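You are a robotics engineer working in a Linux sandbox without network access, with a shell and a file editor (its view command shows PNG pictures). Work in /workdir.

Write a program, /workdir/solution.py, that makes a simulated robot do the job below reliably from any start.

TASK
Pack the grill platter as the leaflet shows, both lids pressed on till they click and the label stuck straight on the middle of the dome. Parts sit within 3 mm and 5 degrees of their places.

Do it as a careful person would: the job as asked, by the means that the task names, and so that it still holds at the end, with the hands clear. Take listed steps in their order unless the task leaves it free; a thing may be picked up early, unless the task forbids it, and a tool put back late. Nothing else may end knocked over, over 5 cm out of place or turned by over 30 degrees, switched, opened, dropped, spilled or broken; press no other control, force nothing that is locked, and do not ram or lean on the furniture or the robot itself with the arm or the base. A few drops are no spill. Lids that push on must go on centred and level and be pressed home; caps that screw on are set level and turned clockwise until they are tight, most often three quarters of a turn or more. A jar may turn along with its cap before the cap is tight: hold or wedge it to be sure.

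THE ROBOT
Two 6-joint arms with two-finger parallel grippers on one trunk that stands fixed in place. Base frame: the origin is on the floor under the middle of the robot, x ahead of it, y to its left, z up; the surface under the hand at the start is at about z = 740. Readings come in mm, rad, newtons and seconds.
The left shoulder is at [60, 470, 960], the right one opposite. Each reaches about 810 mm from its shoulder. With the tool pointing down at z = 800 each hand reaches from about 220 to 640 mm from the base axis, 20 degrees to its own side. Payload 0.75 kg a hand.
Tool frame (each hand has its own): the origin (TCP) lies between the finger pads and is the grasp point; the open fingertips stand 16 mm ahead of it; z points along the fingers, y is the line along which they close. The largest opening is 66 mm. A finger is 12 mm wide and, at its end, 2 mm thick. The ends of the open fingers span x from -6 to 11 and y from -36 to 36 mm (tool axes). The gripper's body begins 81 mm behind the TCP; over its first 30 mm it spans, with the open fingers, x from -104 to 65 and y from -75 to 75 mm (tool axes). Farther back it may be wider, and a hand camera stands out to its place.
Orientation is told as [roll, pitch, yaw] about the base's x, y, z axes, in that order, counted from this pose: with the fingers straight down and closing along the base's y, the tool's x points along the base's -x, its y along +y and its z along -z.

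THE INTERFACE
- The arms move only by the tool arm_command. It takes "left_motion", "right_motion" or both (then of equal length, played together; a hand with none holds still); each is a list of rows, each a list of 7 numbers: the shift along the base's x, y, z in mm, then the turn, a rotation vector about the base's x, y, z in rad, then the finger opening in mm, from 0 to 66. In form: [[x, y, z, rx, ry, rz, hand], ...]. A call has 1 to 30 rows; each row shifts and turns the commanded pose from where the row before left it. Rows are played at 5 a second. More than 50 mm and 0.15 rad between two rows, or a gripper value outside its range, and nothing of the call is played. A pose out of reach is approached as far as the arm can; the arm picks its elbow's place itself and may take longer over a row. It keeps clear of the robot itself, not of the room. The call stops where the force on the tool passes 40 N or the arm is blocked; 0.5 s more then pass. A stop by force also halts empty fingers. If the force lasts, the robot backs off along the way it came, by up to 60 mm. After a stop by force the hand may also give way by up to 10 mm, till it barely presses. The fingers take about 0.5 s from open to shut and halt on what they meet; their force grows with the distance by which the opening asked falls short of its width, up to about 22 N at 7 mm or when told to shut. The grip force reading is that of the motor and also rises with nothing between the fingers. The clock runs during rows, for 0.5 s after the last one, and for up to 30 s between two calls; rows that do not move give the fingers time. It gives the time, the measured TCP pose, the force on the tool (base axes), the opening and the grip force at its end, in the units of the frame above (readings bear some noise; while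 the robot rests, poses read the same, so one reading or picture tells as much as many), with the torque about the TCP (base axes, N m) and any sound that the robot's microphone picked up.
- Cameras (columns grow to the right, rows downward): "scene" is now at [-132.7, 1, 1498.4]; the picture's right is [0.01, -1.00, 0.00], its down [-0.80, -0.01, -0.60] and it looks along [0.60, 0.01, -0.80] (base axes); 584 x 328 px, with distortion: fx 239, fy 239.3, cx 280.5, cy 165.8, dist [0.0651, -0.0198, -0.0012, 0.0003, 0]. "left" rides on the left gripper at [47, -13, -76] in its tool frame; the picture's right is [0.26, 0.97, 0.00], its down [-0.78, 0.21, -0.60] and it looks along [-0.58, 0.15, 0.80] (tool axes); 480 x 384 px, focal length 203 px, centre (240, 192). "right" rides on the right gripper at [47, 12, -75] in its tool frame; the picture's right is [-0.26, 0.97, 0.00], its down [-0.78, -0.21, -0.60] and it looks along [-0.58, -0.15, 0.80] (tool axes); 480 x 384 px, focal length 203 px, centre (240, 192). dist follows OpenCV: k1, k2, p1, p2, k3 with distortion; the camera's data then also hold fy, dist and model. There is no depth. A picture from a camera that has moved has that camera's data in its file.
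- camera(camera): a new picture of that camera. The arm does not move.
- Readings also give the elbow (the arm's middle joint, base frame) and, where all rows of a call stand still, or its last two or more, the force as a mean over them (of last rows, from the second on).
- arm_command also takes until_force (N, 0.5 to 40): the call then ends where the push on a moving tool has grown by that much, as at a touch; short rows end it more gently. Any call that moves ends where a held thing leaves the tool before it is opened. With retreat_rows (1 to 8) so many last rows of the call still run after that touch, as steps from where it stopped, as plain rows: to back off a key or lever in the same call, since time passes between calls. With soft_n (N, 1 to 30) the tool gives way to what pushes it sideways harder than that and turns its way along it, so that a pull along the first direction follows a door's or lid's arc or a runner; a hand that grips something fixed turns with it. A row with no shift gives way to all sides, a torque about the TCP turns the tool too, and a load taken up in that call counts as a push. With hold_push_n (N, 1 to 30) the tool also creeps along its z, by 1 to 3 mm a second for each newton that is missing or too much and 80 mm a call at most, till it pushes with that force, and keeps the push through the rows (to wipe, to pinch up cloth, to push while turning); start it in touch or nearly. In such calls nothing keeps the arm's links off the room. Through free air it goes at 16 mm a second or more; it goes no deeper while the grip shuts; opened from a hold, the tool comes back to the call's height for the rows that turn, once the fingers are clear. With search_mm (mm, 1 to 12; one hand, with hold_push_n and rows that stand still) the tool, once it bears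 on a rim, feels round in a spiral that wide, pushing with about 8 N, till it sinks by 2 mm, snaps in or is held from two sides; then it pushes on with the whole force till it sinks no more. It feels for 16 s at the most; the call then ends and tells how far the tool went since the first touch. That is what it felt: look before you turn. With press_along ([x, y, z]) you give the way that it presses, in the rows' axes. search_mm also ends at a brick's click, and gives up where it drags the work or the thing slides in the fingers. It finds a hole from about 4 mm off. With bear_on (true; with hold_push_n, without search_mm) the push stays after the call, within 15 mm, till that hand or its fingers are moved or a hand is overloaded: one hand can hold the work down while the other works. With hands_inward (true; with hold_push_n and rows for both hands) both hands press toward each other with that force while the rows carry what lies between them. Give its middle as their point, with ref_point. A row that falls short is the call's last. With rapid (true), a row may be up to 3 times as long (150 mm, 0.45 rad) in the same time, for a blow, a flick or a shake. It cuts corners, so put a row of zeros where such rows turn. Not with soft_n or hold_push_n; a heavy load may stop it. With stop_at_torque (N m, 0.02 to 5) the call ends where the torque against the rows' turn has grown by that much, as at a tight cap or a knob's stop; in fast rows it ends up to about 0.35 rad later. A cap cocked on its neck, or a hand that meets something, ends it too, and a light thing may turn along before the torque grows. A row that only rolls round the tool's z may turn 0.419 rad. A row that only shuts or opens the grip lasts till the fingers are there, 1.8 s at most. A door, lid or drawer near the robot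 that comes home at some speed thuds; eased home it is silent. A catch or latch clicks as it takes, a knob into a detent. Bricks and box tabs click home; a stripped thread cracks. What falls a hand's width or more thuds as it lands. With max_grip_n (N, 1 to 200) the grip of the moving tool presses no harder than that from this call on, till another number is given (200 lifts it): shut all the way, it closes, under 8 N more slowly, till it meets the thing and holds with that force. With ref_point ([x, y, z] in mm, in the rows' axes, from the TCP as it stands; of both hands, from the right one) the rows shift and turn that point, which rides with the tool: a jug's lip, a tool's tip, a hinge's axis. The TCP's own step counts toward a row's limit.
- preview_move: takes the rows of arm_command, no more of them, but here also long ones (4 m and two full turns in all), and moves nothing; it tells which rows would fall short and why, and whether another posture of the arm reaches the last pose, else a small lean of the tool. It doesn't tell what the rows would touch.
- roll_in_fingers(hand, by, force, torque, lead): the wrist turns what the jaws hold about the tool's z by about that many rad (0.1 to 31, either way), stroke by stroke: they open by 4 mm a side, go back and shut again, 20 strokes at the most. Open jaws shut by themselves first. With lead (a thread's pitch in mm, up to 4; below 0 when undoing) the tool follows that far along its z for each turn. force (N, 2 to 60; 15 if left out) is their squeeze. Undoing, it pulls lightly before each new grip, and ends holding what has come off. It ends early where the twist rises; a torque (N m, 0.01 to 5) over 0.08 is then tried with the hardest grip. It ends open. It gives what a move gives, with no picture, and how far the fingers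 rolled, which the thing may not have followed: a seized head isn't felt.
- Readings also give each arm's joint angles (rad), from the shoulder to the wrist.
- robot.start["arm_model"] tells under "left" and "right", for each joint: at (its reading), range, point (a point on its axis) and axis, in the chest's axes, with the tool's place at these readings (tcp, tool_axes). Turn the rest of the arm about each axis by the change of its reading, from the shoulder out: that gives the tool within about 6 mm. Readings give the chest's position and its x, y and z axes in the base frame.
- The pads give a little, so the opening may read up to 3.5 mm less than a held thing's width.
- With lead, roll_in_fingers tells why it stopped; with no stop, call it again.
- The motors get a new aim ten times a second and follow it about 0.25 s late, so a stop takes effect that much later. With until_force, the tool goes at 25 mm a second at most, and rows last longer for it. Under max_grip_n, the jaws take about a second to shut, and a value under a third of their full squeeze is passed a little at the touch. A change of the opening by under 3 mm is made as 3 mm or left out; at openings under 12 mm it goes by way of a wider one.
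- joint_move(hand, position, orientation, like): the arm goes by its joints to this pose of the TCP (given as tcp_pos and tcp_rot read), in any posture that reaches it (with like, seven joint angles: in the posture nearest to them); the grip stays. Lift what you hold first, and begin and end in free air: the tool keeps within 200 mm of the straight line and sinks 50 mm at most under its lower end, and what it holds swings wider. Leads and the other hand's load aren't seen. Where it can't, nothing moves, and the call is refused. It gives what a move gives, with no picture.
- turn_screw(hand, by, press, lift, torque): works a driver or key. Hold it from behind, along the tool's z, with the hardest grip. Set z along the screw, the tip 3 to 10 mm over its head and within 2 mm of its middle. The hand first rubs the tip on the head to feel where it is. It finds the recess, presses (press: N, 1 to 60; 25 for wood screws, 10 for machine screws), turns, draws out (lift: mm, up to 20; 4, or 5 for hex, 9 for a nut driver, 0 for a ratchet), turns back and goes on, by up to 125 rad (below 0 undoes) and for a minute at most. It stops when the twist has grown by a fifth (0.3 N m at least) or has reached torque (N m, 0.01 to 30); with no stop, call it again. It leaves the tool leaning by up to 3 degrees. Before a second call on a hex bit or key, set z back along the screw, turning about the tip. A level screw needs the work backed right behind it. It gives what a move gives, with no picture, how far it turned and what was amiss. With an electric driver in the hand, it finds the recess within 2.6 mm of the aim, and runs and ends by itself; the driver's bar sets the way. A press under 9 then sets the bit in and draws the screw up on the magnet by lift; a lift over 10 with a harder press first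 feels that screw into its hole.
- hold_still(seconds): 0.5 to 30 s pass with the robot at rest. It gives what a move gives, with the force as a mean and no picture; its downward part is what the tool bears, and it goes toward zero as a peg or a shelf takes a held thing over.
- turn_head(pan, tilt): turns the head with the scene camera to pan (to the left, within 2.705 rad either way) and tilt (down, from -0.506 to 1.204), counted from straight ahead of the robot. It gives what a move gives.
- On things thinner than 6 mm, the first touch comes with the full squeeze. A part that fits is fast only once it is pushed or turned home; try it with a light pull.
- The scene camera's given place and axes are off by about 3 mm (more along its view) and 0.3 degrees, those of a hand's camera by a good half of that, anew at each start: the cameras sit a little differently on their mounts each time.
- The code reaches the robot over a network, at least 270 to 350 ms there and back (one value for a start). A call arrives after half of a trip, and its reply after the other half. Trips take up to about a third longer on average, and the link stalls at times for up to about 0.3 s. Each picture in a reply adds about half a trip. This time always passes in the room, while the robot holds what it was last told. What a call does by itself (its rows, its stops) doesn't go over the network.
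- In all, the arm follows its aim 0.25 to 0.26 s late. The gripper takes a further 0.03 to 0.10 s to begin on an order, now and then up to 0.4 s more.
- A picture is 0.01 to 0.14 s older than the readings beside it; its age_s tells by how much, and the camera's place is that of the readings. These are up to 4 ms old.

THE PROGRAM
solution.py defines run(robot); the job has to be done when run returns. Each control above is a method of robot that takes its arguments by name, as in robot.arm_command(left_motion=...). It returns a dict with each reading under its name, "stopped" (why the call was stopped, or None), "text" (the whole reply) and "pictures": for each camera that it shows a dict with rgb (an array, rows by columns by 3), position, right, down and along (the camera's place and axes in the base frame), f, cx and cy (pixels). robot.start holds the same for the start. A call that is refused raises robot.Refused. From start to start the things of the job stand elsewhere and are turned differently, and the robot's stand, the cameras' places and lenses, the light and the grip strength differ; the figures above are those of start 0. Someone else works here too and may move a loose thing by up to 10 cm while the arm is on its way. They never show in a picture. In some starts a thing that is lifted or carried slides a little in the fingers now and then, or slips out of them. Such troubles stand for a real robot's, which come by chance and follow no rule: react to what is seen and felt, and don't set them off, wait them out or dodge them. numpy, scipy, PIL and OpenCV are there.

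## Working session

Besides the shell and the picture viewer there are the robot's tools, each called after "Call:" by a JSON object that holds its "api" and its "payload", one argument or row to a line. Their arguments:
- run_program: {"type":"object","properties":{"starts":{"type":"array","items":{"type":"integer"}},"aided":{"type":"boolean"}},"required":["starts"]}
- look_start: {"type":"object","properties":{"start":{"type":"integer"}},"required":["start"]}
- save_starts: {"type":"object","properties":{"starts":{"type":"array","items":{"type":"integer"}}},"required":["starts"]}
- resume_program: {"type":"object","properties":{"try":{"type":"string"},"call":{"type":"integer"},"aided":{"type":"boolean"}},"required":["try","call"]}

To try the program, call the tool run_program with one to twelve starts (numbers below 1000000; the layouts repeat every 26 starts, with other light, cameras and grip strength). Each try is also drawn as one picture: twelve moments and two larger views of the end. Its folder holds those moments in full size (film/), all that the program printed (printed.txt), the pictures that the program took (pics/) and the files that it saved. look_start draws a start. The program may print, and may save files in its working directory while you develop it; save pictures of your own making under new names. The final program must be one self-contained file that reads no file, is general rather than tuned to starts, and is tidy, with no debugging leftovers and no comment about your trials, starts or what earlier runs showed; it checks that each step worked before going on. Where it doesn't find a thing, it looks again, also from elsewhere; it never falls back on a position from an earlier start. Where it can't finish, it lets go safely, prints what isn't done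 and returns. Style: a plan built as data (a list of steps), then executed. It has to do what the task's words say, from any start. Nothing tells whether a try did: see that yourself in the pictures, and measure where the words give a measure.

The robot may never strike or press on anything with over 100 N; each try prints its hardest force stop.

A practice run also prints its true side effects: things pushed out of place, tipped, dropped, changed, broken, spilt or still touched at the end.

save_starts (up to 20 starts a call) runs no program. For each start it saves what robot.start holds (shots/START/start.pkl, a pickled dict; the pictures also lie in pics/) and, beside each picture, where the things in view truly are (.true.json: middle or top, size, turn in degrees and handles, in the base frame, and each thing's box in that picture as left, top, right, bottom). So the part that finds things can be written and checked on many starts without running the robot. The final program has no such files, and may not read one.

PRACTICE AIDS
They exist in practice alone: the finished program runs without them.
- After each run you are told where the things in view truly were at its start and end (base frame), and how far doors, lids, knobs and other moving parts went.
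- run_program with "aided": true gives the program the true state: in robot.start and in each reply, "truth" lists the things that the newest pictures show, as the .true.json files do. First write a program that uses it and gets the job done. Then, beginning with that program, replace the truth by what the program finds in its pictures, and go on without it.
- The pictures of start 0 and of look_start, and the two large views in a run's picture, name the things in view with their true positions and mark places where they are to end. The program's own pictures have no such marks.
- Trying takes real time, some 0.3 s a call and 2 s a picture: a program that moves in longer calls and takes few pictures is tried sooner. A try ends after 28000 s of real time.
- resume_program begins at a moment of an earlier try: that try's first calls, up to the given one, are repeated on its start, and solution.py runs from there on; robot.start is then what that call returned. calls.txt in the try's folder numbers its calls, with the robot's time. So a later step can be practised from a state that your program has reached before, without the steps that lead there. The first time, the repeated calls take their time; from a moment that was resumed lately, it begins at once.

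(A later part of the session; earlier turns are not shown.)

```bash
cd /workdir && cat src/h_moves.py
```

```text
# ---------------------------------------------------------------- picking and placing

PADS = np.array([3.0, 0.0, 12.0])


def grasp_on(thing, grasp):
    """The tool's frame for a grasp, which keeps its lean even if the thing is not quite level."""
    T = level(thing.pose) @ grasp
    return shifted(T, apply(thing.pose @ grasp, PADS) - apply(T, PADS))


def expect(world, arm, thing, spans=WIDE):
    """Looks at a thing that should be in view."""
    if not world.look(arm, spans).agrees(thing, share=0.45):
        raise lose(thing, "isn't where it should be")


def examine(world, thing):
    """Looks closely how a thing lies that has fallen or been moved: it may be turned, or rest on something."""
    arm, T, sight, thing.sight = world.nearest_arm(thing), thing.pose, thing.sight, None
    turns = np.radians(range(0, 90, 18) if thing.kind == "cheese patty" else (0,))
    guesses = [shifted(T, sight * height) @ frame(R=rot_z(turn)) for height in (0, 9, 18) for turn in turns]
    world.rest(world.other(arm))
    arm.opening = 66
    world.face(arm, thing.place, 260 if thing.kind == "dome" else 180)
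    if not world.look_among(arm, thing, guesses, [7, 7, 4, 0.1, 0.1, 0.12], WIDEST[1:]).agrees(thing, share=0.45):
        raise lose(thing, "can't be made out")
    if tilt_of(thing.pose) < 0.1 and thing.place[2] < T[2, 3] + 3 and thing.kind != "dome":
        thing.put(frame([*thing.place[:2], T[2, 3]], level(thing.pose)[:3, :3]), RESTING * 3)
        world.look(arm, NARROW)


def pick(world, arm, thing, grasp):
    """Takes a thing with the given grasp and lifts it clear."""
    grip = GRIPS[thing.kind]
    over = UP * min(40, thing.body[:, 2].max() + 8)
    world.rest(world.other(arm))
    arm.opening = grip.opening
    world.travel(arm, shifted(grasp_on(thing, grasp), over + 42 * UP))
    thing.unsettle(RESTING * 3)
    expect(world, arm, thing)
    arm.line_to(shifted(grasp_on(thing, grasp), over), pace=15)
    thing.unsettle(RESTING)
    expect(world, arm, thing)
    goal = grasp_on(thing, grasp)
    arm.settle_at(shifted(goal, over), PADS, within=2.0, height=8, tries=2)
    arm.ease_to(goal, PADS)
    if arm.settle_at(goal, PADS, within=1.5, height=1.2, tries=3) > 4 or arm.miss(goal, PADS)[2] < -3.5:
        raise lose(thing, "didn't come between the fingers")
    arm.grip(0, grip.force, rows=3)
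    if abs(arm.gap - grip.width + 2) > 4.5:
        raise lose(thing, f"let the fingers shut to {arm.gap:.0f} mm")
    take_up(arm, thing, grasp)
    world.rise(arm, 35)
    check_in_hand(world, arm)


def take_up(arm, thing, grasp):
    """Notes that the fingers have shut on a thing, which has brought it to their middle."""
    local = inv(arm.pose) @ thing.pose
    local[1, 3] -= apply(local @ grasp, PADS)[1]
    thing.origin, arm.held, arm.took_at = level(thing.pose), thing, arm.pose
    thing.put(local, [0.7, 0.4, 0.7, 0.01, 0.02, 0.01], arm)


def still_holds(arm):
    return arm.held.kind == "label" or arm.gap > GRIPS[arm.held.kind].width - 9


def check_in_hand(world, arm, spans=WIDE):
    """Looks how the thing sits in the fingers now, for it may have slid."""
    thing, belief = arm.held, world.belief
    view = world.view_from(arm)
    if not still_holds(arm):
        raise Trouble(f"the {thing.kind} has left the fingers")
    before, x, cov = thing.local, belief.x.copy(), belief.cov.copy()
    thing.unsettle([0.8, 0.3, 0.8, 0.01, 0.06, 0.01])
    belief.cov[thing.part, thing.part][:3, :3] += np.outer(arm.pose[2, :3], arm.pose[2, :3]) * 4 ** 2
    fit = world.fit_to(arm, view, spans)
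    moved = np.linalg.norm(apply(thing.local, thing.body) - apply(before, thing.body), axis=1).mean()
    if not fit.agrees(thing, least=8, share=0.4):
        belief.x, belief.cov = x, cov
        thing.unsettle([8, 0.5, 8, 0.02, 0.25, 0.02])
        fit = world.fit_to(arm, view, WIDEST)
    elif moved < 2.5:
        belief.x, belief.cov = x, cov
        thing.unsettle([0.25, 0.1, 0.25, 0.002, 0.006, 0.002])
        fit = world.fit_to(arm, view, spans)
    if not fit.agrees(thing, least=8, share=0.4):
        thing.put(before, [2, 0.5, 2, 0.01, 0.05, 0.01], arm)
        raise Trouble(f"the {thing.kind} doesn't sit right in the fingers")
    return fit


def carry(world, arm, goal):
    """Brings the held thing through the air; the wide dome goes level and keeps off the back of the table."""
    thing = arm.held
    if thing.kind != "dome":
        world.travel(arm, goal @ inv(thing.local), room=15, pace=30)
        return
    start = shifted(thing.pose, UP * max(0, TABLE + 62 - thing.place[2]))
    way = gap_between(start, shifted(goal, UP * max(0, TABLE + 62 - goal[2, 3])))
    frames = [nudged(start, way * t) for t in np.linspace(0, 1, 9)]
    far = np.array([apply(T, thing.body)[:, 0].max() for T in frames])
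    excess = np.maximum(0, far - np.linspace(far[0], far[-1], len(far)))
    arm.line_to(*[shifted(T, [-back, 0, 0]) @ inv(thing.local) for T, back in zip(frames, excess)], pace=25)


def let_go(world, arm, height):
    """Opens the fingers on a thing that stands at that height, and lifts them off it."""
    thing, arm.held = arm.held, None
    T = level(thing.pose)
    T[2, 3] = height
    thing.put(T, RESTING * [2.5, 2.5, 1, 1, 1, 3])
    arm.grip(arm.gap + GRIPS[thing.kind].release, rows=2)
    for _ in range(3):
        if arm.gap > arm.opening - 2.5:
            break
        # The fingertips are caught inside a rim: ease them in, lift them a little and open again.
        opening = arm.opening
        arm.grip(arm.gap - 3)
        world.rise(arm, 3)
        arm.grip(opening, rows=2)
    world.rise(arm, thing.body[:, 2].max() + 25)


def place(world, arm, goal):
    """Sets the held thing down at the frame that goal() gives, steering by the hand's camera.

    The other hand's camera watches the far end of the wide dome.
    """
    thing, tray = arm.held, world.the("tray")
    watchers = [world.other(arm)] if thing.kind == "dome" else []

    def tool_at(height):
        T = shifted(goal(), UP * height) @ inv(thing.local)
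        if arm.chain.stretch(T) > 0.985:
            raise Trouble(f"the {thing.kind} has turned too far in the fingers")
        return T

    rim = rim_around(world, thing, goal())
    clear = 3 + max(rim, 6)
    for watcher in watchers:
        far_rib = min((apply(goal(), top).mean(0) for top in RIB_TOPS), key=lambda p: norm(p - watcher.chain.shoulder))
        watcher.opening = 66
        world.face(watcher, far_rib, 240)
    carry(world, arm, tool_at(45) @ thing.local)
    world.unsettle_tray(2.0)
    if not check_in_hand(world, arm).agrees(tray, share=0.4) and norm(goal()[:2, 3] - tray.place[:2]) < 140:
        raise lose(tray, "isn't where it should be")
    arm.line_to(tool_at(clear + 3), pace=12)
    for _ in range(4):
        check_in_hand(world, arm, NARROW)
        for watcher in watchers:
            thing.unsettle([0.3, 0.1, 0.3, 0.01, 0.02, 0.01])
            world.look(watcher)
        foot = thing.local[:3, 3]
        off = norm(arm.miss(tool_at(clear), foot)[:2])
        arm.settle_at(tool_at(clear), foot, height=4)
        if off < 2.0:
            break
    low = max(0, rim + 1.2 - apply(inv(thing.local), finger_shell(arm.gap))[:, 2].min())
    arm.ease_to(tool_at(low), foot)
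    arm.settle_at(tool_at(low), foot, within=1.2, height=1.5, tries=3)
    if low > 2:
        check_in_hand(world, arm, NARROW)
        arm.settle_at(tool_at(low), thing.local[:3, 3], within=1.2, height=2, tries=3)
    if not still_holds(arm):
        raise Trouble(f"the {thing.kind} has left the fingers")
    let_go(world, arm, goal()[2, 3])
    world.unsettle_tray(0.4)
    if thing.kind not in FOOD:
        thing.unsettle([0, 0, 1.5, 0.02, 0.02, 0] if watchers else [0, 0, 0.7, 0.05, 0.05, 0])
    expect(world, arm, thing)
    for watcher in watchers:
        world.look(watcher, NARROW)


def put_back(world, arm):
    """Returns the held thing to where it was taken from."""
    thing = arm.held
    lowest = apply(arm.took_at @ thing.local, thing.body)[:, 2].min()
    down = shifted(arm.took_at, UP * (thing.origin[2, 3] + 1 - lowest))
    carry(world, arm, shifted(down, 40 * UP) @ thing.local)
    arm.line_to(down, pace=12)
    arm.settle_at(down, PADS, within=3)
    let_go(world, arm, thing.origin[2, 3])


def drag(world, arm, thing, T, shift):
    """Draws a thing over the table with the shut fingertips, which touch its top at the given frame."""
    lever, end = T[:3, 3] - thing.place, thing.place + shift

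    def tool_at(height):
        return frame(thing.place + lever + UP * height, T[:3, :3])

    world.rest(world.other(arm))
    arm.opening = 0
    world.travel(arm, tool_at(50))
    thing.unsettle(RESTING * 3)
    expect(world, arm, thing)
    for _ in range(5):
        if norm(end - thing.place) < 15:
            break
        stroke = (end - thing.place) * min(1, 32 / norm(end - thing.place))
        arm.line_to(tool_at(10), pace=12)
        arm.settle_at(tool_at(3), TIP, within=3, height=3)
        arm.press(tool_at(0), TIP, 2.5)
        arm.line_to(shifted(tool_at(0), stroke), pace=6, push=5)
        world.rise(arm, 30)
        guesses = [shifted(thing.pose, stroke * share) for share in (0.1, 0.4, 0.7, 1.0)]
        if not world.look_among(arm, thing, guesses, RESTING * 6).agrees(thing, share=0.45):
            raise lose(thing, "didn't follow the fingertips")


def nudge(world, sausage, goal):
    """Pushes a sausage along its slot with the shut fingertips, step by step, if there is room for them."""
    along = goal()[:3, 0] * np.sign((goal()[:3, 3] - sausage.place) @ goal()[:3, 0])
    spot = sausage.place - along * 66 + UP * (SLOT_RIM + 2)
    cost, arm, T = touching(world, [spot], spins=range(-90, 91, 30))
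    if cost >= NO_WAY:
        return
    lever = T[:3, 3] - sausage.place

    def beside(height):
        return frame(sausage.place + lever + UP * height, T[:3, :3])

    world.rest(world.other(arm))
    arm.opening = 0
    world.travel(arm, beside(55))
    expect(world, arm, sausage)
    arm.line_to(beside(15), pace=12)
    world.look(arm, NARROW)
    T = beside(0)
    arm.settle_at(beside(15), TIP, within=1.5, height=3)
    for _ in range(9):
        arm.settle_at(T, TIP, within=0.8, height=1.0, tries=2)
        sausage.unsettle(RESTING * [1.5, 0.5, 1, 1, 1, 1])
        world.look(arm, NARROW)
        short = (goal()[:3, 3] - sausage.place) @ along
        if short < 1.2:
            break
        T = shifted(T, along * (short - arm.miss(T, TIP) @ along))
    arm.line_to(shifted(T, 6 * UP - 3 * along), shifted(T, 50 * UP - 3 * along), pace=12)


def sits(thing, T, tolerance):
    """Whether a thing lies level at a frame; only on a patty with cheese is the turn free to be wrong."""
    turn = wrap(yaw_of(thing.pose) - yaw_of(T), math.pi / 2) if thing.kind == "cheese patty" else 0
    return norm(thing.place[:2] - T[:2, 3]) < tolerance and tilt_of(thing.pose) < 0.09 and abs(turn) < tolerance / 35


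def bring(world, thing, goal, tolerance, anew=False):
    """Gets a thing to the frame that goal() gives, by way of the other hand if need be."""
    if thing.holder:
        put_back(world, thing.holder)
    if thing.sight is not None:
        examine(world, thing)
    for k in range(6):
        if (k or not anew) and sits(thing, goal(), tolerance):
            return
        if thing.kind == "sausage" and sits(thing, goal(), 4.5):
            nudge(world, thing, goal)
            if sits(thing, goal(), 3.1):
                return
        cost, leg, stop = next_leg(world, thing, goal())
        if thing.kind == "cup lid" and cost > 7 and thing not in world.contents():
            dearness, arm, T, shift = best_drag(world, thing, goal())
            if dearness < min(cost, NO_WAY / 2):
                drag(world, arm, thing, T, shift)
                continue
        if cost >= NO_WAY:
            raise Trouble(f"no hand can bring the {thing.kind} to its place")
        end = goal if stop is None else (lambda: stop)
        pick(world, leg.arm, thing, leg.grasp)
        place(world, leg.arm, lambda: end() @ frame(R=rot_z(leg.turn)))
    raise Trouble(f"the {thing.kind} won't sit in its place")


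# ---------------------------------------------------------------- pressing

def come_over(world, thing):
    """Brings the shut fingertips over the middle of a lid; gives the arm and its frame, in the lid's, at the touch."""
    cost, arm, T = touching(world, [apply(thing.pose, UP * thing.body[:, 2].max())], thing)
    if cost >= NO_WAY:
        raise Trouble(f"no hand can press on the {thing.kind}")
    touch = inv(thing.pose) @ T
    world.rest(world.other(arm))
    arm.opening = 0
    world.travel(arm, shifted(T, 45 * UP))
    world.unsettle_tray(1.0)
    expect(world, arm, thing)
    arm.line_to(shifted(thing.pose @ touch, 10 * UP), pace=12)
    world.look(arm, NARROW)
    return arm, touch


def press_home(world, lid):
    """Presses on the middle of a lid, harder and harder; tells whether it clicked."""
    clicks = world.link.clicks
    arm, touch = come_over(world, lid)
    arm.settle_at(shifted(lid.pose @ touch, 3 * UP), TIP, within=1.5, height=2.5)
    for force in (2, 5, 8, 11, 14, 17, 20, 23):
        if arm.press(lid.pose @ touch, TIP, force) or world.link.clicks > clicks or arm.reading("contact_force")[2] > 36:
            break
    world.rise(arm, 50)
    world.unsettle_tray(1.0)
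    return world.link.clicks > clicks
```

```bash
cd /workdir && cat src/i_label.py
```

```text
# ---------------------------------------------------------------- the label

def pinch(spot, heading, pitch, flip):
    """The tool's frame in the label's: the fingertips at a spot, one over the other, pointing down by pitch degrees."""
    R = leaning(math.radians(heading), math.radians(90 - pitch)) @ rot_z(flip * math.pi / 2)
    return frame(spot - R @ TIP, R)


def by_corner(back=0, up=0, pitch=0):
    return pinch(np.array([32, -24 - back, up]), 90, pitch, 1)


def by_end(back=0, up=0, pitch=0):
    return pinch(np.array([-31 - back, 0, up]), 0, pitch, -1)


def planar(point, yaw):
    return frame((point[0], point[1], 0), rot_z(yaw))


def grasp_of(local):
    """The left tool's frame in the label's, had the label no droop."""
    return planar(apply(inv(local), TIP), yaw_of(inv(local) @ inv(by_end()))) @ by_end(-31)


FOLD = 14.2
PEELING = ((20, 4), (35, 6), (50, 10), (60, 16), (60, 26), (60, 40), (50, 60), (20, 80), (0, 90))
MEETING = frame((470, 0, 930), rot_z(-math.pi / 4) @ rot_x(-0.3) @ rot_y(0.3))
LAYING_PITCH = math.radians(43)
DABS = [(x, y * k) for x, k in ((0, 1), (28, -1), (-28, 1)) for y in (-23, 0, 23)]


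def peel_label(world):
    """Pinches the label's free corner with the right hand and rolls it off the feeder."""
    arm, label, feeder = world.right, world.the("label"), world.the("feeder")
    world.rest(world.left)
    arm.opening = 20
    label.unsettle(RESTING * 3)
    if not world.look_at(arm, label.place, 170).agrees(label):
        raise lose(feeder, "doesn't show its label")
    world.travel(arm, level(label.pose) @ by_corner(66, 40, 20))
    if world.look(arm).denies(label):
        raise lose(feeder, "isn't where it should be")
    arm.line_to(level(label.pose) @ by_corner(31, 3, 20), pace=15)
    world.look(arm, NARROW)
    start = level(label.pose)
    arm.settle_at(start @ by_corner(31, 3, 20), TIP, within=2, height=2)
    arm.line_to(start @ by_corner(0, 3, 20), pace=8)
    arm.settle_at(start @ by_corner(0, 3, 20), TIP)
    arm.grip(0, 200, rows=3)
    grasp = inv(start) @ arm.pose
    label.origin, arm.held = start, label
    label.put(inv(by_corner()), [3, 2, 3, 0.15, 0.1, 0.15], arm)
    for angle, up in PEELING:
        arm.line_to(shifted(start, UP * up) @ hinged((FOLD, 0, 0), rot_y(-math.radians(angle))) @ grasp, pace=8)


def pass_label(world):
    """Passes the label to the left hand, which takes it by the end that it will lay it with."""
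    giver, taker, label = world.right, world.left, world.the("label")
    world.travel(giver, MEETING @ inv(label.local), pace=30)
    taker.opening = 30
    world.travel(taker, label.pose @ by_end(70, 60, 35))
    if not world.look(taker, WIDEST).agrees(label, share=0.4):
        raise Trouble("the label isn't in the right hand")
    taker.line_to(label.pose @ by_end(35, 10, 20), pace=15)
    world.look(taker, NARROW)
    taker.line_to(label.pose @ by_end(0, 0, 10), pace=8)
    taker.settle_at(label.pose @ by_end(0, 0, 10), TIP, within=1.5)
    taker.grip(0, 200, rows=3)
    away = label.pose[:3, :3] @ [50, -50, 0]
    pinched = inv(grasp_of(inv(taker.pose) @ label.pose))
    giver.held, taker.held = None, label
    label.put(pinched, [3, 2, 3, 0.15, 0.1, 0.15], taker)
    giver.grip(24, rows=2)
    giver.line_to(shifted(giver.pose, away), pace=8)
    taker.line_to(MEETING @ inv(pinched))
    if not world.look_at(giver, label.place, 170, WIDEST).agrees(label, share=0.4):
        raise Trouble("the label isn't in the left hand")
    seen = inv(grasp_of(label.local))
    slid = np.linalg.norm(apply(seen, label.body) - apply(pinched, label.body), axis=1).max() > 5
    label.put(seen if slid else pinched, [1, 1, 1, 0.1, 0.02, 0.1], taker)


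def lay_label(world):
    """Lets the label's free end down on the dome, slides it to the middle, and presses its fold on."""
    arm, label, dome = world.left, world.the("label"), world.the("dome")
    grasp, mend = grasp_of(label.local), np.eye(4)

    def goal():
        return dome.pose @ frame(UP * DOME_TOP)

    def tool_at(height):
        """The tool's frame with the fold so high over the dome, and the label's far edge kept in its place."""
        free = 42.5 + FOLD
        ahead = free - math.sqrt(free ** 2 - min(height, 42) ** 2)
        return goal() @ mend @ frame((ahead, 0, height)) @ hinged((-FOLD, 0, 0), rot_y(LAYING_PITCH)) @ grasp

    def lies_off(height):
        """Looks how the label's far end lies; gives how far it is off, and the mend that would set that right."""
        arm.settle_at(tool_at(height), middle, within=0.8, height=2, stiffness=80)
        world.unsettle_tray(1.0)
        label.put(goal() @ hinged((42.5, 0, 0), rot_y(height / 70)), [4, 4, 0.3, 0.005, 0.08, 0.06],
                  about=apply(goal(), (42.5, 0, 0)))
        if not world.look(world.right).agrees(label, share=0.4):
            raise Trouble("the label doesn't lie on the dome")
        world.look(arm, NARROW)
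        seen = inv(goal()) @ label.pose
        off = planar(apply(seen, (42.5, 0, 0)), yaw_of(seen)) @ frame((-42.5, 0, 0))
        lag = inv(goal()) @ arm.pose @ inv(tool_at(height)) @ goal()
        lag = planar(apply(lag, (0, 0, 0)), yaw_of(lag))
        return max(norm(off[:2, 3]), abs(yaw_of(off)) * 45), inv(off) @ lag @ mend

    middle = apply(inv(tool_at(5)), goal()[:3, 3])
    world.right.opening = 66
    world.rest(world.right)
    world.travel(arm, tool_at(75), pace=30)
    world.face(world.right, apply(goal(), (20, 0, 0)), 200)
    world.unsettle_tray(2.0)
    expect(world, world.right, dome)
    world.look(arm)
    arm.settle_at(tool_at(50), middle, within=1.5, height=3, stiffness=80)
    label.flat_from = FOLD
    for last in (False, False, False, True):
        arm.line_to(*[tool_at(height) for height in (42, 34, 26, 18)], pace=8)
        for _ in range(3):
            off, mend = lies_off(18)
            if off < 1.2:
                break
        for height in (18, 13, 9):
            arm.settle_at(tool_at(height), middle, within=0.8, height=2, stiffness=80)
        off, mended = lies_off(5)
        if off < 1.6 or last:
            break
        arm.line_to(*[tool_at(height) for height in (18, 26, 34, 42, 54)], pace=8)
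        mend = mended
    T = arm.pose
    for force in (0.5, 2, 4):
        arm.press(shifted(T, -5 * UP), apply(inv(grasp), (-FOLD, 0, 0)), force)
    T = shifted(arm.pose, 4 * UP)
    arm.drive([arm.q])
    arm.held, arm.opening, label.flat_from = None, 12, -math.inf
    label.put(goal(), [2, 2, 0.3, 0.005, 0.005, 0.03])
    arm.ease_to(T, TIP)
    back = shifted(T, goal()[:3, :3] @ [-16, 0, 1])
    arm.line_to(back, back @ frame((0, 0, -25)), pace=5)
    world.rise(arm, 50)


def leave_label(world, arm):
    """Lets go of the label low over the bare table on the arm's own side."""
    spot = frame((380, 420 * arm.chain.side, TABLE + 20))
    world.travel(arm, spot @ pinch(np.zeros(3), 0, 50, -arm.chain.side), room=10)
    arm.held = None
    arm.grip(40, rows=2)
    arm.line_to(arm.pose @ frame((0, 0, -70)), pace=10)


def stick_label(world):
    label = world.the("label")
    if label.origin is None:
        peel_label(world)
    if world.right.held:
        pass_label(world)
    lay_label(world)


def smooth_label(world):
    """Dabs the label down all over."""
    dome = world.the("dome")
    arm, touch = come_over(world, dome)
    for x, y in DABS:
        T = level(dome.pose) @ frame((x, y, 0)) @ touch
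        arm.line_to(shifted(T, 7 * UP), pace=12)
        arm.press(T, TIP, 4)
        world.rise(arm, 10)
    world.rise(arm, 60)


def check_label(world):
    """Measures from both sides how the label lies on the dome."""
    label, dome = world.the("label"), world.the("dome")
    label.put(dome.pose @ frame(UP * DOME_TOP), [3, 3, 0.3, 0.005, 0.005, 0.05])
    for arm in world.arms:
        world.rest(world.other(arm))
        arm.opening = 66
        if not world.look_at(arm, label.place, 200).agrees(label, share=0.45):
            raise Trouble("the label doesn't show in the middle of the dome")
    seen = inv(dome.pose) @ label.pose
    print(f"The label is {norm(seen[:2, 3]):.1f} mm and {abs(math.degrees(yaw_of(seen))):.1f} degrees off its place.")
```

```bash
cd /workdir && cat src/a_geom.py src/b_arm.py
```

```text
import itertools
import math

import cv2
import numpy as np
from scipy.spatial.transform import Rotation

TABLE = 740.0
UP = np.array([0.0, 0.0, 1.0])
POINTING_DOWN = np.diag([-1.0, 1.0, -1.0])


class Trouble(Exception):
    """A step did not work out."""


# ---------------------------------------------------------------- geometry

def rot_x(a):
    c, s = math.cos(a), math.sin(a)
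    return np.array([[1, 0, 0], [0, c, -s], [0, s, c]])


def rot_y(a):
    c, s = math.cos(a), math.sin(a)
    return np.array([[c, 0, s], [0, 1, 0], [-s, 0, c]])


def rot_z(a):
    c, s = math.cos(a), math.sin(a)
    return np.array([[c, -s, 0], [s, c, 0], [0, 0, 1]])


def exp_rot(w):
    return Rotation.from_rotvec(w).as_matrix()


def log_rot(R):
    return Rotation.from_matrix(R).as_rotvec()


def frame(p=(0, 0, 0), R=None):
    T = np.eye(4)
    T[:3, 3] = p
    if R is not None:
        T[:3, :3] = R
    return T


def inv(T):
    return frame(-T[:3, :3].T @ T[:3, 3], T[:3, :3].T)


def apply(T, P):
    return np.asarray(P, float) @ T[:3, :3].T + T[:3, 3]


def shifted(T, d):
    return frame(T[:3, 3] + d, T[:3, :3])


def nudged(T, d):
    """T shifted by d[:3] and turned about its own origin by d[3:]."""
    return frame(T[:3, 3] + d[:3], exp_rot(d[3:]) @ T[:3, :3])


def gap_between(A, B):
    """The shift and turn that take A to B."""
    return np.r_[B[:3, 3] - A[:3, 3], log_rot(B[:3, :3] @ A[:3, :3].T)]


def yaw_of(T):
    return math.atan2(T[1, 0], T[0, 0])


def tilt_of(T):
    return math.acos(min(1.0, abs(T[2, 2])))


def level(T):
    return frame(T[:3, 3], rot_z(yaw_of(T)))


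def bearing(start, end):
    return math.atan2(end[1] - start[1], end[0] - start[0])


def hinged(point, R):
    """A turn about a point."""
    return frame(point, R) @ frame(-np.asarray(point, float))


def wrap(a, period=2 * math.pi):
    return (a + period / 2) % period - period / 2


def norm(v):
    return float(np.linalg.norm(v))


def leaning(heading, tilt):
    """Tool axes: fingers down, leaning forward by tilt toward heading, the camera trailing."""
    return rot_z(heading) @ rot_y(-tilt) @ POINTING_DOWN


def outline(a, b, r, z, step=4.0):
    """Points and outward normals round a rectangle of half sides a, b and corner radius r."""
    points, normals = [], []
    corners = np.array([(1, 1), (-1, 1), (-1, -1), (1, -1), (1, 1)]) * [a - r, b - r]
    for k in range(4):
        n = int(r * math.pi / 2 / step) + 1
        for t in (np.arange(n) + 0.5) / n:
            d = np.array([math.cos((k + t) * math.pi / 2), math.sin((k + t) * math.pi / 2)])
            points.append(corners[k] + r * d)
            normals.append(d)
        d = np.array([math.cos((k + 1) * math.pi / 2), math.sin((k + 1) * math.pi / 2)])
        n = int(norm(corners[k + 1] - corners[k]) / step)
        for t in (np.arange(n) + 0.5) / max(n, 1):
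            points.append(corners[k] + (corners[k + 1] - corners[k]) * t + r * d)
            normals.append(d)
    return np.c_[points, np.full(len(points), z)], np.c_[normals, np.zeros(len(points))]


def beyond_outline(x, y, a, b, r):
    """How far points lie outside that rectangle."""
    u, v = np.abs(x) - a + r, np.abs(y) - b + r
    return np.hypot(np.maximum(u, 0), np.maximum(v, 0)) + np.minimum(np.maximum(u, v), 0) - r


def lathe(*profile):
    """Vertices of a round body given as (radius, height) pairs."""
    return np.vstack([outline(r, r, r, z, r / 8)[0] for r, z in profile])


def box(x0, x1, y0, y1, z0, z1):
    return np.array([(x, y, z) for x in (x0, x1) for y in (y0, y1) for z in (z0, z1)], float)


# ---------------------------------------------------------------- kinematics

class Chain:
    """One arm's links, measured from the robot's arm model."""

    def __init__(self, model, chest):
        point, at = np.array(model["point"]), model["at"]
        self.side = 1 if point[1][1] > 0 else -1
        self.shoulder = point[1] + np.round(chest)
        upper = point[3] - point[1]
        self.upper = norm(upper)
        outward = rot_z(-self.side * at[0])[:, 0]
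        self.crank = math.atan2(upper @ outward, upper[2]) - at[1]
        self.fore = norm(point[5] - point[3])
        self.hand = norm(np.array(model["tcp"]) - point[5])
        self.limits = np.delete(np.array(model["range"]), 2, 0)

    def links(self, q):
        """The tool's frame, and a point on each joint's axis with its direction."""
        s = self.side
        waist = rot_z(-s * q[0])
        elbow = self.shoulder + waist @ rot_y(q[1] + self.crank)[:, 2] * self.upper
        fore = waist @ rot_y(q[1] + q[2] - math.pi / 2)
        wrist = elbow + fore[:, 0] * self.fore
        rolled = fore @ rot_x(-s * q[3])
        hand = rolled @ rot_y(q[4])
        tool = frame(wrist + hand[:, 0] * self.hand, hand @ rot_x(-s * q[5]) @ rot_y(math.pi / 2))
        points = np.array([self.shoulder, self.shoulder, elbow, wrist, wrist, wrist])
        axes = np.array([-s * UP, waist[:, 1], waist[:, 1], -s * fore[:, 0], rolled[:, 1], -s * hand[:, 0]])
        return tool, points, axes

    def tool(self, q):
        return self.links(q)[0]

    def jacobian(self, q, at):
        _, points, axes = self.links(q)
        return np.c_[np.cross(axes, at - points), axes].T

    def stretch(self, T):
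        """How far the wrist is from the shoulder, as a share of the arm's length."""
        return norm(T[:3, 3] - T[:3, 2] * self.hand - self.shoulder) / (self.upper + self.fore)

    def solve(self, T, near=None):
        """Joint angles for a tool frame, or None; without near, those that roll the forearm least."""
        s, a, b = self.side, self.upper, self.fore
        w = T[:3, 3] - T[:3, 2] * self.hand - self.shoulder
        d = norm(w)
        if not 30 < d < a + b - 0.01:
            return None
        heading, rise = math.atan2(w[1], w[0]), math.asin(w[2] / d)
        q1 = math.pi / 2 - rise - math.acos((a * a + d * d - b * b) / (2 * a * d)) - self.crank
        dip = math.acos((b * b + d * d - a * a) / (2 * b * d)) - rise
        M = (rot_z(heading) @ rot_y(dip)).T @ T[:3, :3] @ rot_y(-math.pi / 2)
        both = [np.array([-s * heading, q1, dip + math.pi / 2 - q1,
                          -s * math.atan2(k * M[1, 0], -k * M[2, 0]),
                          k * math.acos(np.clip(M[0, 0], -1, 1)),
                          -s * math.atan2(k * M[0, 1], k * M[0, 2])]) for k in (1, -1)]
        return min(both, key=lambda q: abs(q[3]) if near is None else np.abs(q - near).sum())

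    def allows(self, q, margin=0.06):
        return q is not None and bool(np.all((q > self.limits[:, 0] + margin) & (q < self.limits[:, 1] - margin)))


# ---------------------------------------------------------------- the arms

class Link:
    """The robot's controls, with its newest readings and a count of the clicks it has heard."""

    def __init__(self, robot):
        self.robot = robot
        self.readings = robot.start
        self.clicks = 0

    def call(self, control, **arguments):
        reply = getattr(self.robot, control)(**arguments)
        if "t" in reply:
            self.readings = reply
        heard = [line for line in reply["text"].lower().splitlines() if line.startswith("heard")]
        self.clicks += sum("click" in line or "snap" in line for line in heard)
        return reply

    def picture(self, camera):
        return self.call("camera", camera=camera)["pictures"][camera]


class Arm:
    """Drives one arm in joint space, allowing for the sag and the friction of its soft joints."""

    def __init__(self, link, name, belief):
        start = link.robot.start
        self.link, self.name, self.belief = link, name, belief
        self.chain = Chain(start["arm_model"][name], start["chest position"])
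        self.opening = 66.0
        self.held = self.took_at = None
        self.learnt = np.zeros((6, 2))
        self.doubt = np.tile(np.eye(2) * 0.003 ** 2, (6, 1, 1))
        self.read()
        self.forget_aim()
        along_lens = np.array([[start["pictures"][name][k][i] for k in ("right", "down", "along")] for i in range(3)])
        u, _, vt = np.linalg.svd(along_lens)
        self.lens = inv(self.chain.tool(self.q)) @ frame(start["pictures"][name]["position"], u @ vt)
        self.offset = belief.add(np.radians([1.0, 1.0, 1.0, 2.5, 2.5, 4.0]))
        self.wobble = belief.add(WOBBLE)
        self.mount = belief.add([2.0, 2.0, 2.5, 0.004, 0.004, 0.004])
        self.seen_at = self.q

    def reading(self, what):
        return np.array(self.link.readings[f"{self.name}_{what}"], float)

    def read(self):
        rough = np.delete(self.reading("joint angles"), 2)
        axes = Rotation.from_euler("xyz", self.reading("tcp_rot")).as_matrix() @ POINTING_DOWN
        fine = self.chain.solve(frame(self.reading("tcp_pos"), axes), rough)
        self.q = fine if fine is not None and np.abs(fine - rough).max() < 0.03 else rough
        self.gap = float(self.reading("finger_gap"))

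    def give(self, q):
        """How far each joint's aim has to lead it: a part for its weight and a part for its friction."""
        tool, points, axes = self.chain.links(q)
        lever = np.cross(tool[:3, 3] - 110 * tool[:3, 2] - points, axes)[:, 2] / 1000
        sag = -lever * [0, 0.048, 0.028, 0, 0, 0]
        play = np.array([0.0035, 0.0055, 0.006, 0.003, 0.004, 0.003]) + np.abs(lever) * [0, 0.022, 0, 0, 0, 0]
        return sag + self.learnt[:, 0], np.maximum(play + self.learnt[:, 1], 0.001)

    def learn(self, short, way, travel):
        """Mends the two parts of the give by how far the joints fell short, coming from the given sides."""
        self.doubt[:, 0, 0] += 0.0006 ** 2 + (0.005 * min(travel, 1)) ** 2
        self.doubt[:, 1, 1] += 0.0002 ** 2 + (0.001 * min(travel, 1)) ** 2
        for j in np.nonzero(way)[0]:
            h = np.array([1, way[j]])
            spread = h @ self.doubt[j] @ h + (0.003 if j else 0.0015) ** 2
            gain = self.doubt[j] @ h / spread
            self.learnt[j] += gain * np.clip(short[j], -3 * math.sqrt(spread), 3 * math.sqrt(spread))
            self.doubt[j] -= np.outer(gain, gain) * spread

    def forget_aim(self):
        """After a stop the robot's command is not known: take it to be where the arm is."""
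        self.learnt[:, 0] = 0
        self.doubt[:, 0, :] = self.doubt[:, :, 0] = 0
        self.doubt[:, 0, 0] = 0.015 ** 2
        self.aim = self.q + self.give(self.q)[0]

    def error(self, q):
        """What the joints truly stand at beyond their readings q."""
        x = self.belief.x
        return x[self.offset] + x[self.wobble] * fading(q - self.seen_at)

    @property
    def pose(self):
        return self.chain.tool(self.q + self.error(self.q))

    @property
    def camera(self):
        return self.pose @ nudged(self.lens, self.belief.x[self.mount])

    def joints_for(self, T, near=None):
        q = self.chain.solve(T, near)
        if q is None:
            raise Trouble(f"the {self.name} hand can't reach {np.round(T[:3, 3])}")
        return q - self.error(q - self.belief.x[self.offset])

    def rows_between(self, a, b, pace):
        count = 1
        while True:
            poses = [self.chain.tool(a + (b - a) * k / count) for k in range(count + 1)]
            rows = [gap_between(p, n) for p, n in zip(poses, poses[1:])]
            over = max(max(norm(r[:3]) / pace, norm(r[3:]) / min(0.13, pace / 250)) for r in rows)
            if over <= 1:
                return rows
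            count = max(count + 1, int(count * over))

    def send(self, rows, **options):
        rows = [[float(v) for v in row] + [float(self.opening)] for row in rows]
        for k in range(0, len(rows), 30):
            reply = self.link.call("arm_command", **{f"{self.name}_motion": rows[k:k + 30]}, **options)
            self.read()
            if reply["stopped"] or "out of reach" in reply["text"]:
                self.forget_aim()
                return reply["stopped"] or "out of reach"
        return None

    def aim_at(self, aim, pace=45):
        rows, self.aim = self.rows_between(self.aim, aim, pace), aim
        return rows

    def load(self, q, point, force):
        """The joints' torques with which a point of the tool bears straight down."""
        return self.chain.jacobian(q, apply(self.chain.tool(q), point))[:3].T @ UP * -force / 1000

    def drive(self, path, pace=40, push=0.0):
        """Takes the joint readings through the given angles, and ends with no joint urged on."""
        start = at = self.q
        rows, way = [], np.zeros(6)
        for q in path:
            sag, play = self.give(q)
            moves = np.abs(q - at) > 0.001
            slack = (np.where(moves, np.sign(q - at), way) - way) * play
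            if np.abs(slack).max() > 0.01 and np.abs(q - at).max() > 0.015:
                rows += self.aim_at(self.aim + 0.8 * slack)
            way, at = np.where(moves, np.sign(q - at), way), np.where(moves, q, at)
            rows += self.aim_at(at + sag + way * play + self.load(q, TIP, push) / JOINT_STIFFNESS, pace)
        rows += [np.zeros(6)] * 4 + self.aim_at(at + sag)
        stop = self.send(rows)
        if stop:
            raise Trouble(f"the {self.name} arm was stopped: {stop}")
        if not push:
            self.learn(at - self.q, way, norm(at - start))

    def swing_to(self, q):
        """Lets the robot move the joints itself, as rows can't lead the wrist through its straight posture."""
        aim = q + self.give(q)[0]
        T = self.chain.tool(aim)
        angles = Rotation.from_matrix(T[:3, :3] @ POINTING_DOWN).as_euler("xyz")
        reply = self.link.call("joint_move", hand=self.name, position=T[:3, 3].tolist(), orientation=angles.tolist(),
                               like=np.insert(aim, 2, 0).tolist())
        self.read()
        self.aim = aim
        if reply["stopped"] or np.abs(self.q - q).max() > 0.2:
            self.forget_aim()
            raise Trouble(f"the {self.name} arm didn't get its wrist round")

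    def follow(self, path, pace):
        """Drives along a path in free air, which may bend the wrist over to its other side."""
        while path:
            straight = np.abs(np.array(path)[:, 4]) < 0.2
            if path[-1][4] * self.q[4] > 0 or not straight.any():
                return self.drive(path, pace)
            first, last = np.nonzero(straight)[0][[0, -1]]
            if first:
                self.drive(path[:first], pace)
            self.swing_to(path[min(last + 1, len(path) - 1)])
            path = path[last + 2:]

    def line_to(self, *targets, pace=30, push=0.0):
        """Moves the tool along straight lines through the given frames."""
        path, T, q = [], self.pose, self.q
        for target in targets:
            d = gap_between(T, target)
            count = int(max(norm(d[:3]) / pace, norm(d[3:]) * 250 / pace)) + 1
            for k in range(1, count + 1):
                q = self.joints_for(nudged(T, d * k / count), q)
                path.append(q)
            T = target
        self.drive(path, pace * 1.5 if pace < 30 else 45, push)

    def ease_to(self, T, point=(0, 0, 0), stiffness=40.0):
        """A short, exact move of a point of the tool.

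        A heavy joint lands less surely than the wrist does, so the wrist takes over its part
        where that costs only a slight lean.
        """
        at = apply(self.pose, point)
        weights = np.r_[1, 1, 1, np.full(3, stiffness)]
        wanted = weights * np.r_[apply(T, point) - at, gap_between(self.pose, T)[3:]]
        J = weights[:, None] * self.chain.jacobian(self.q + self.error(self.q), at)
        scatter = 0.002 * np.linalg.norm(J[:3, :3], axis=0)
        choices = []
        for heavy in itertools.product((0, 1), repeat=3):
            used = J * np.r_[heavy, 1, 1, 1]
            step = np.linalg.solve(used.T @ used + 30 * np.eye(6), used.T @ wanted)
            choices.append((norm(J @ step - wanted) ** 2 + norm(heavy * scatter) ** 2, heavy, step))
        self.drive([self.q + min(choices)[2]])

    def miss(self, T, point=(0, 0, 0)):
        return apply(T, point) - apply(self.pose, point)

    def settle_at(self, T, point=(0, 0, 0), within=1.0, height=1.5, tries=4, stiffness=40.0):
        """Eases a point of the tool to its place; gives the distance that is left sideways."""
        for _ in range(tries):
            d = self.miss(T, point)
            if norm(d[:2]) < within and abs(d[2]) < height:
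                break
            self.ease_to(shifted(T, -UP * d[2] * (abs(d[2]) < height)), point, stiffness)
        return norm(self.miss(T, point)[:2])

    def press(self, T, point, force):
        """Bears straight down with a point of the tool, giving each joint just its share of the load."""
        q = self.joints_for(T, self.q)
        torque = self.load(q, point, force)
        sag, play = self.give(q)
        lead = torque / JOINT_STIFFNESS + play * np.tanh(torque / 1.5)
        return self.send(self.aim_at(q + sag + lead, 5) + [np.zeros(6)] * 3)

    def grip(self, opening, force=None, rows=1):
        self.opening = float(np.clip(opening, 0, 66))
        self.send([np.zeros(6)] * rows, **({} if force is None else {"max_grip_n": force}))


JOINT_STIFFNESS = np.array([170, 170, 270, 140, 140, 140])
WOBBLE = np.radians([0.15, 0.2, 0.25, 0.35, 0.35, 0.4])


def fading(joint_travel):
    """How much of the joints' passing error is left after they have travelled so far."""
    return math.exp(-norm(joint_travel) / 0.8)


class Belief:
    """A Gaussian over the arms' errors and the places of the things."""

    def __init__(self):
        self.x = np.zeros(0)
        self.cov = np.zeros((0, 0))

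    def add(self, spread):
        part = slice(len(self.x), len(self.x) + len(spread))
        self.x = np.r_[self.x, np.zeros(len(spread))]
        self.cov = np.pad(self.cov, (0, len(spread)))
        self.reset(part, spread)
        return part

    def reset(self, part, spread):
        self.x[part] = 0
        self.cov[part, :] = self.cov[:, part] = 0
        self.cov[part, part] = np.diag(np.square(spread))

    def loosen(self, part, spread, keep=1.0):
        self.x[part] *= keep
        self.cov[part, :] *= keep
        self.cov[:, part] *= keep
        self.cov[part, part] += np.diag(np.square(spread))

    def share(self, indices, spread):
        """Allows for one error that all of the given numbers have in common."""
        self.cov[np.ix_(indices, indices)] += spread ** 2

    def spread(self, part):
        return np.sqrt(np.diag(self.cov)[part])
```

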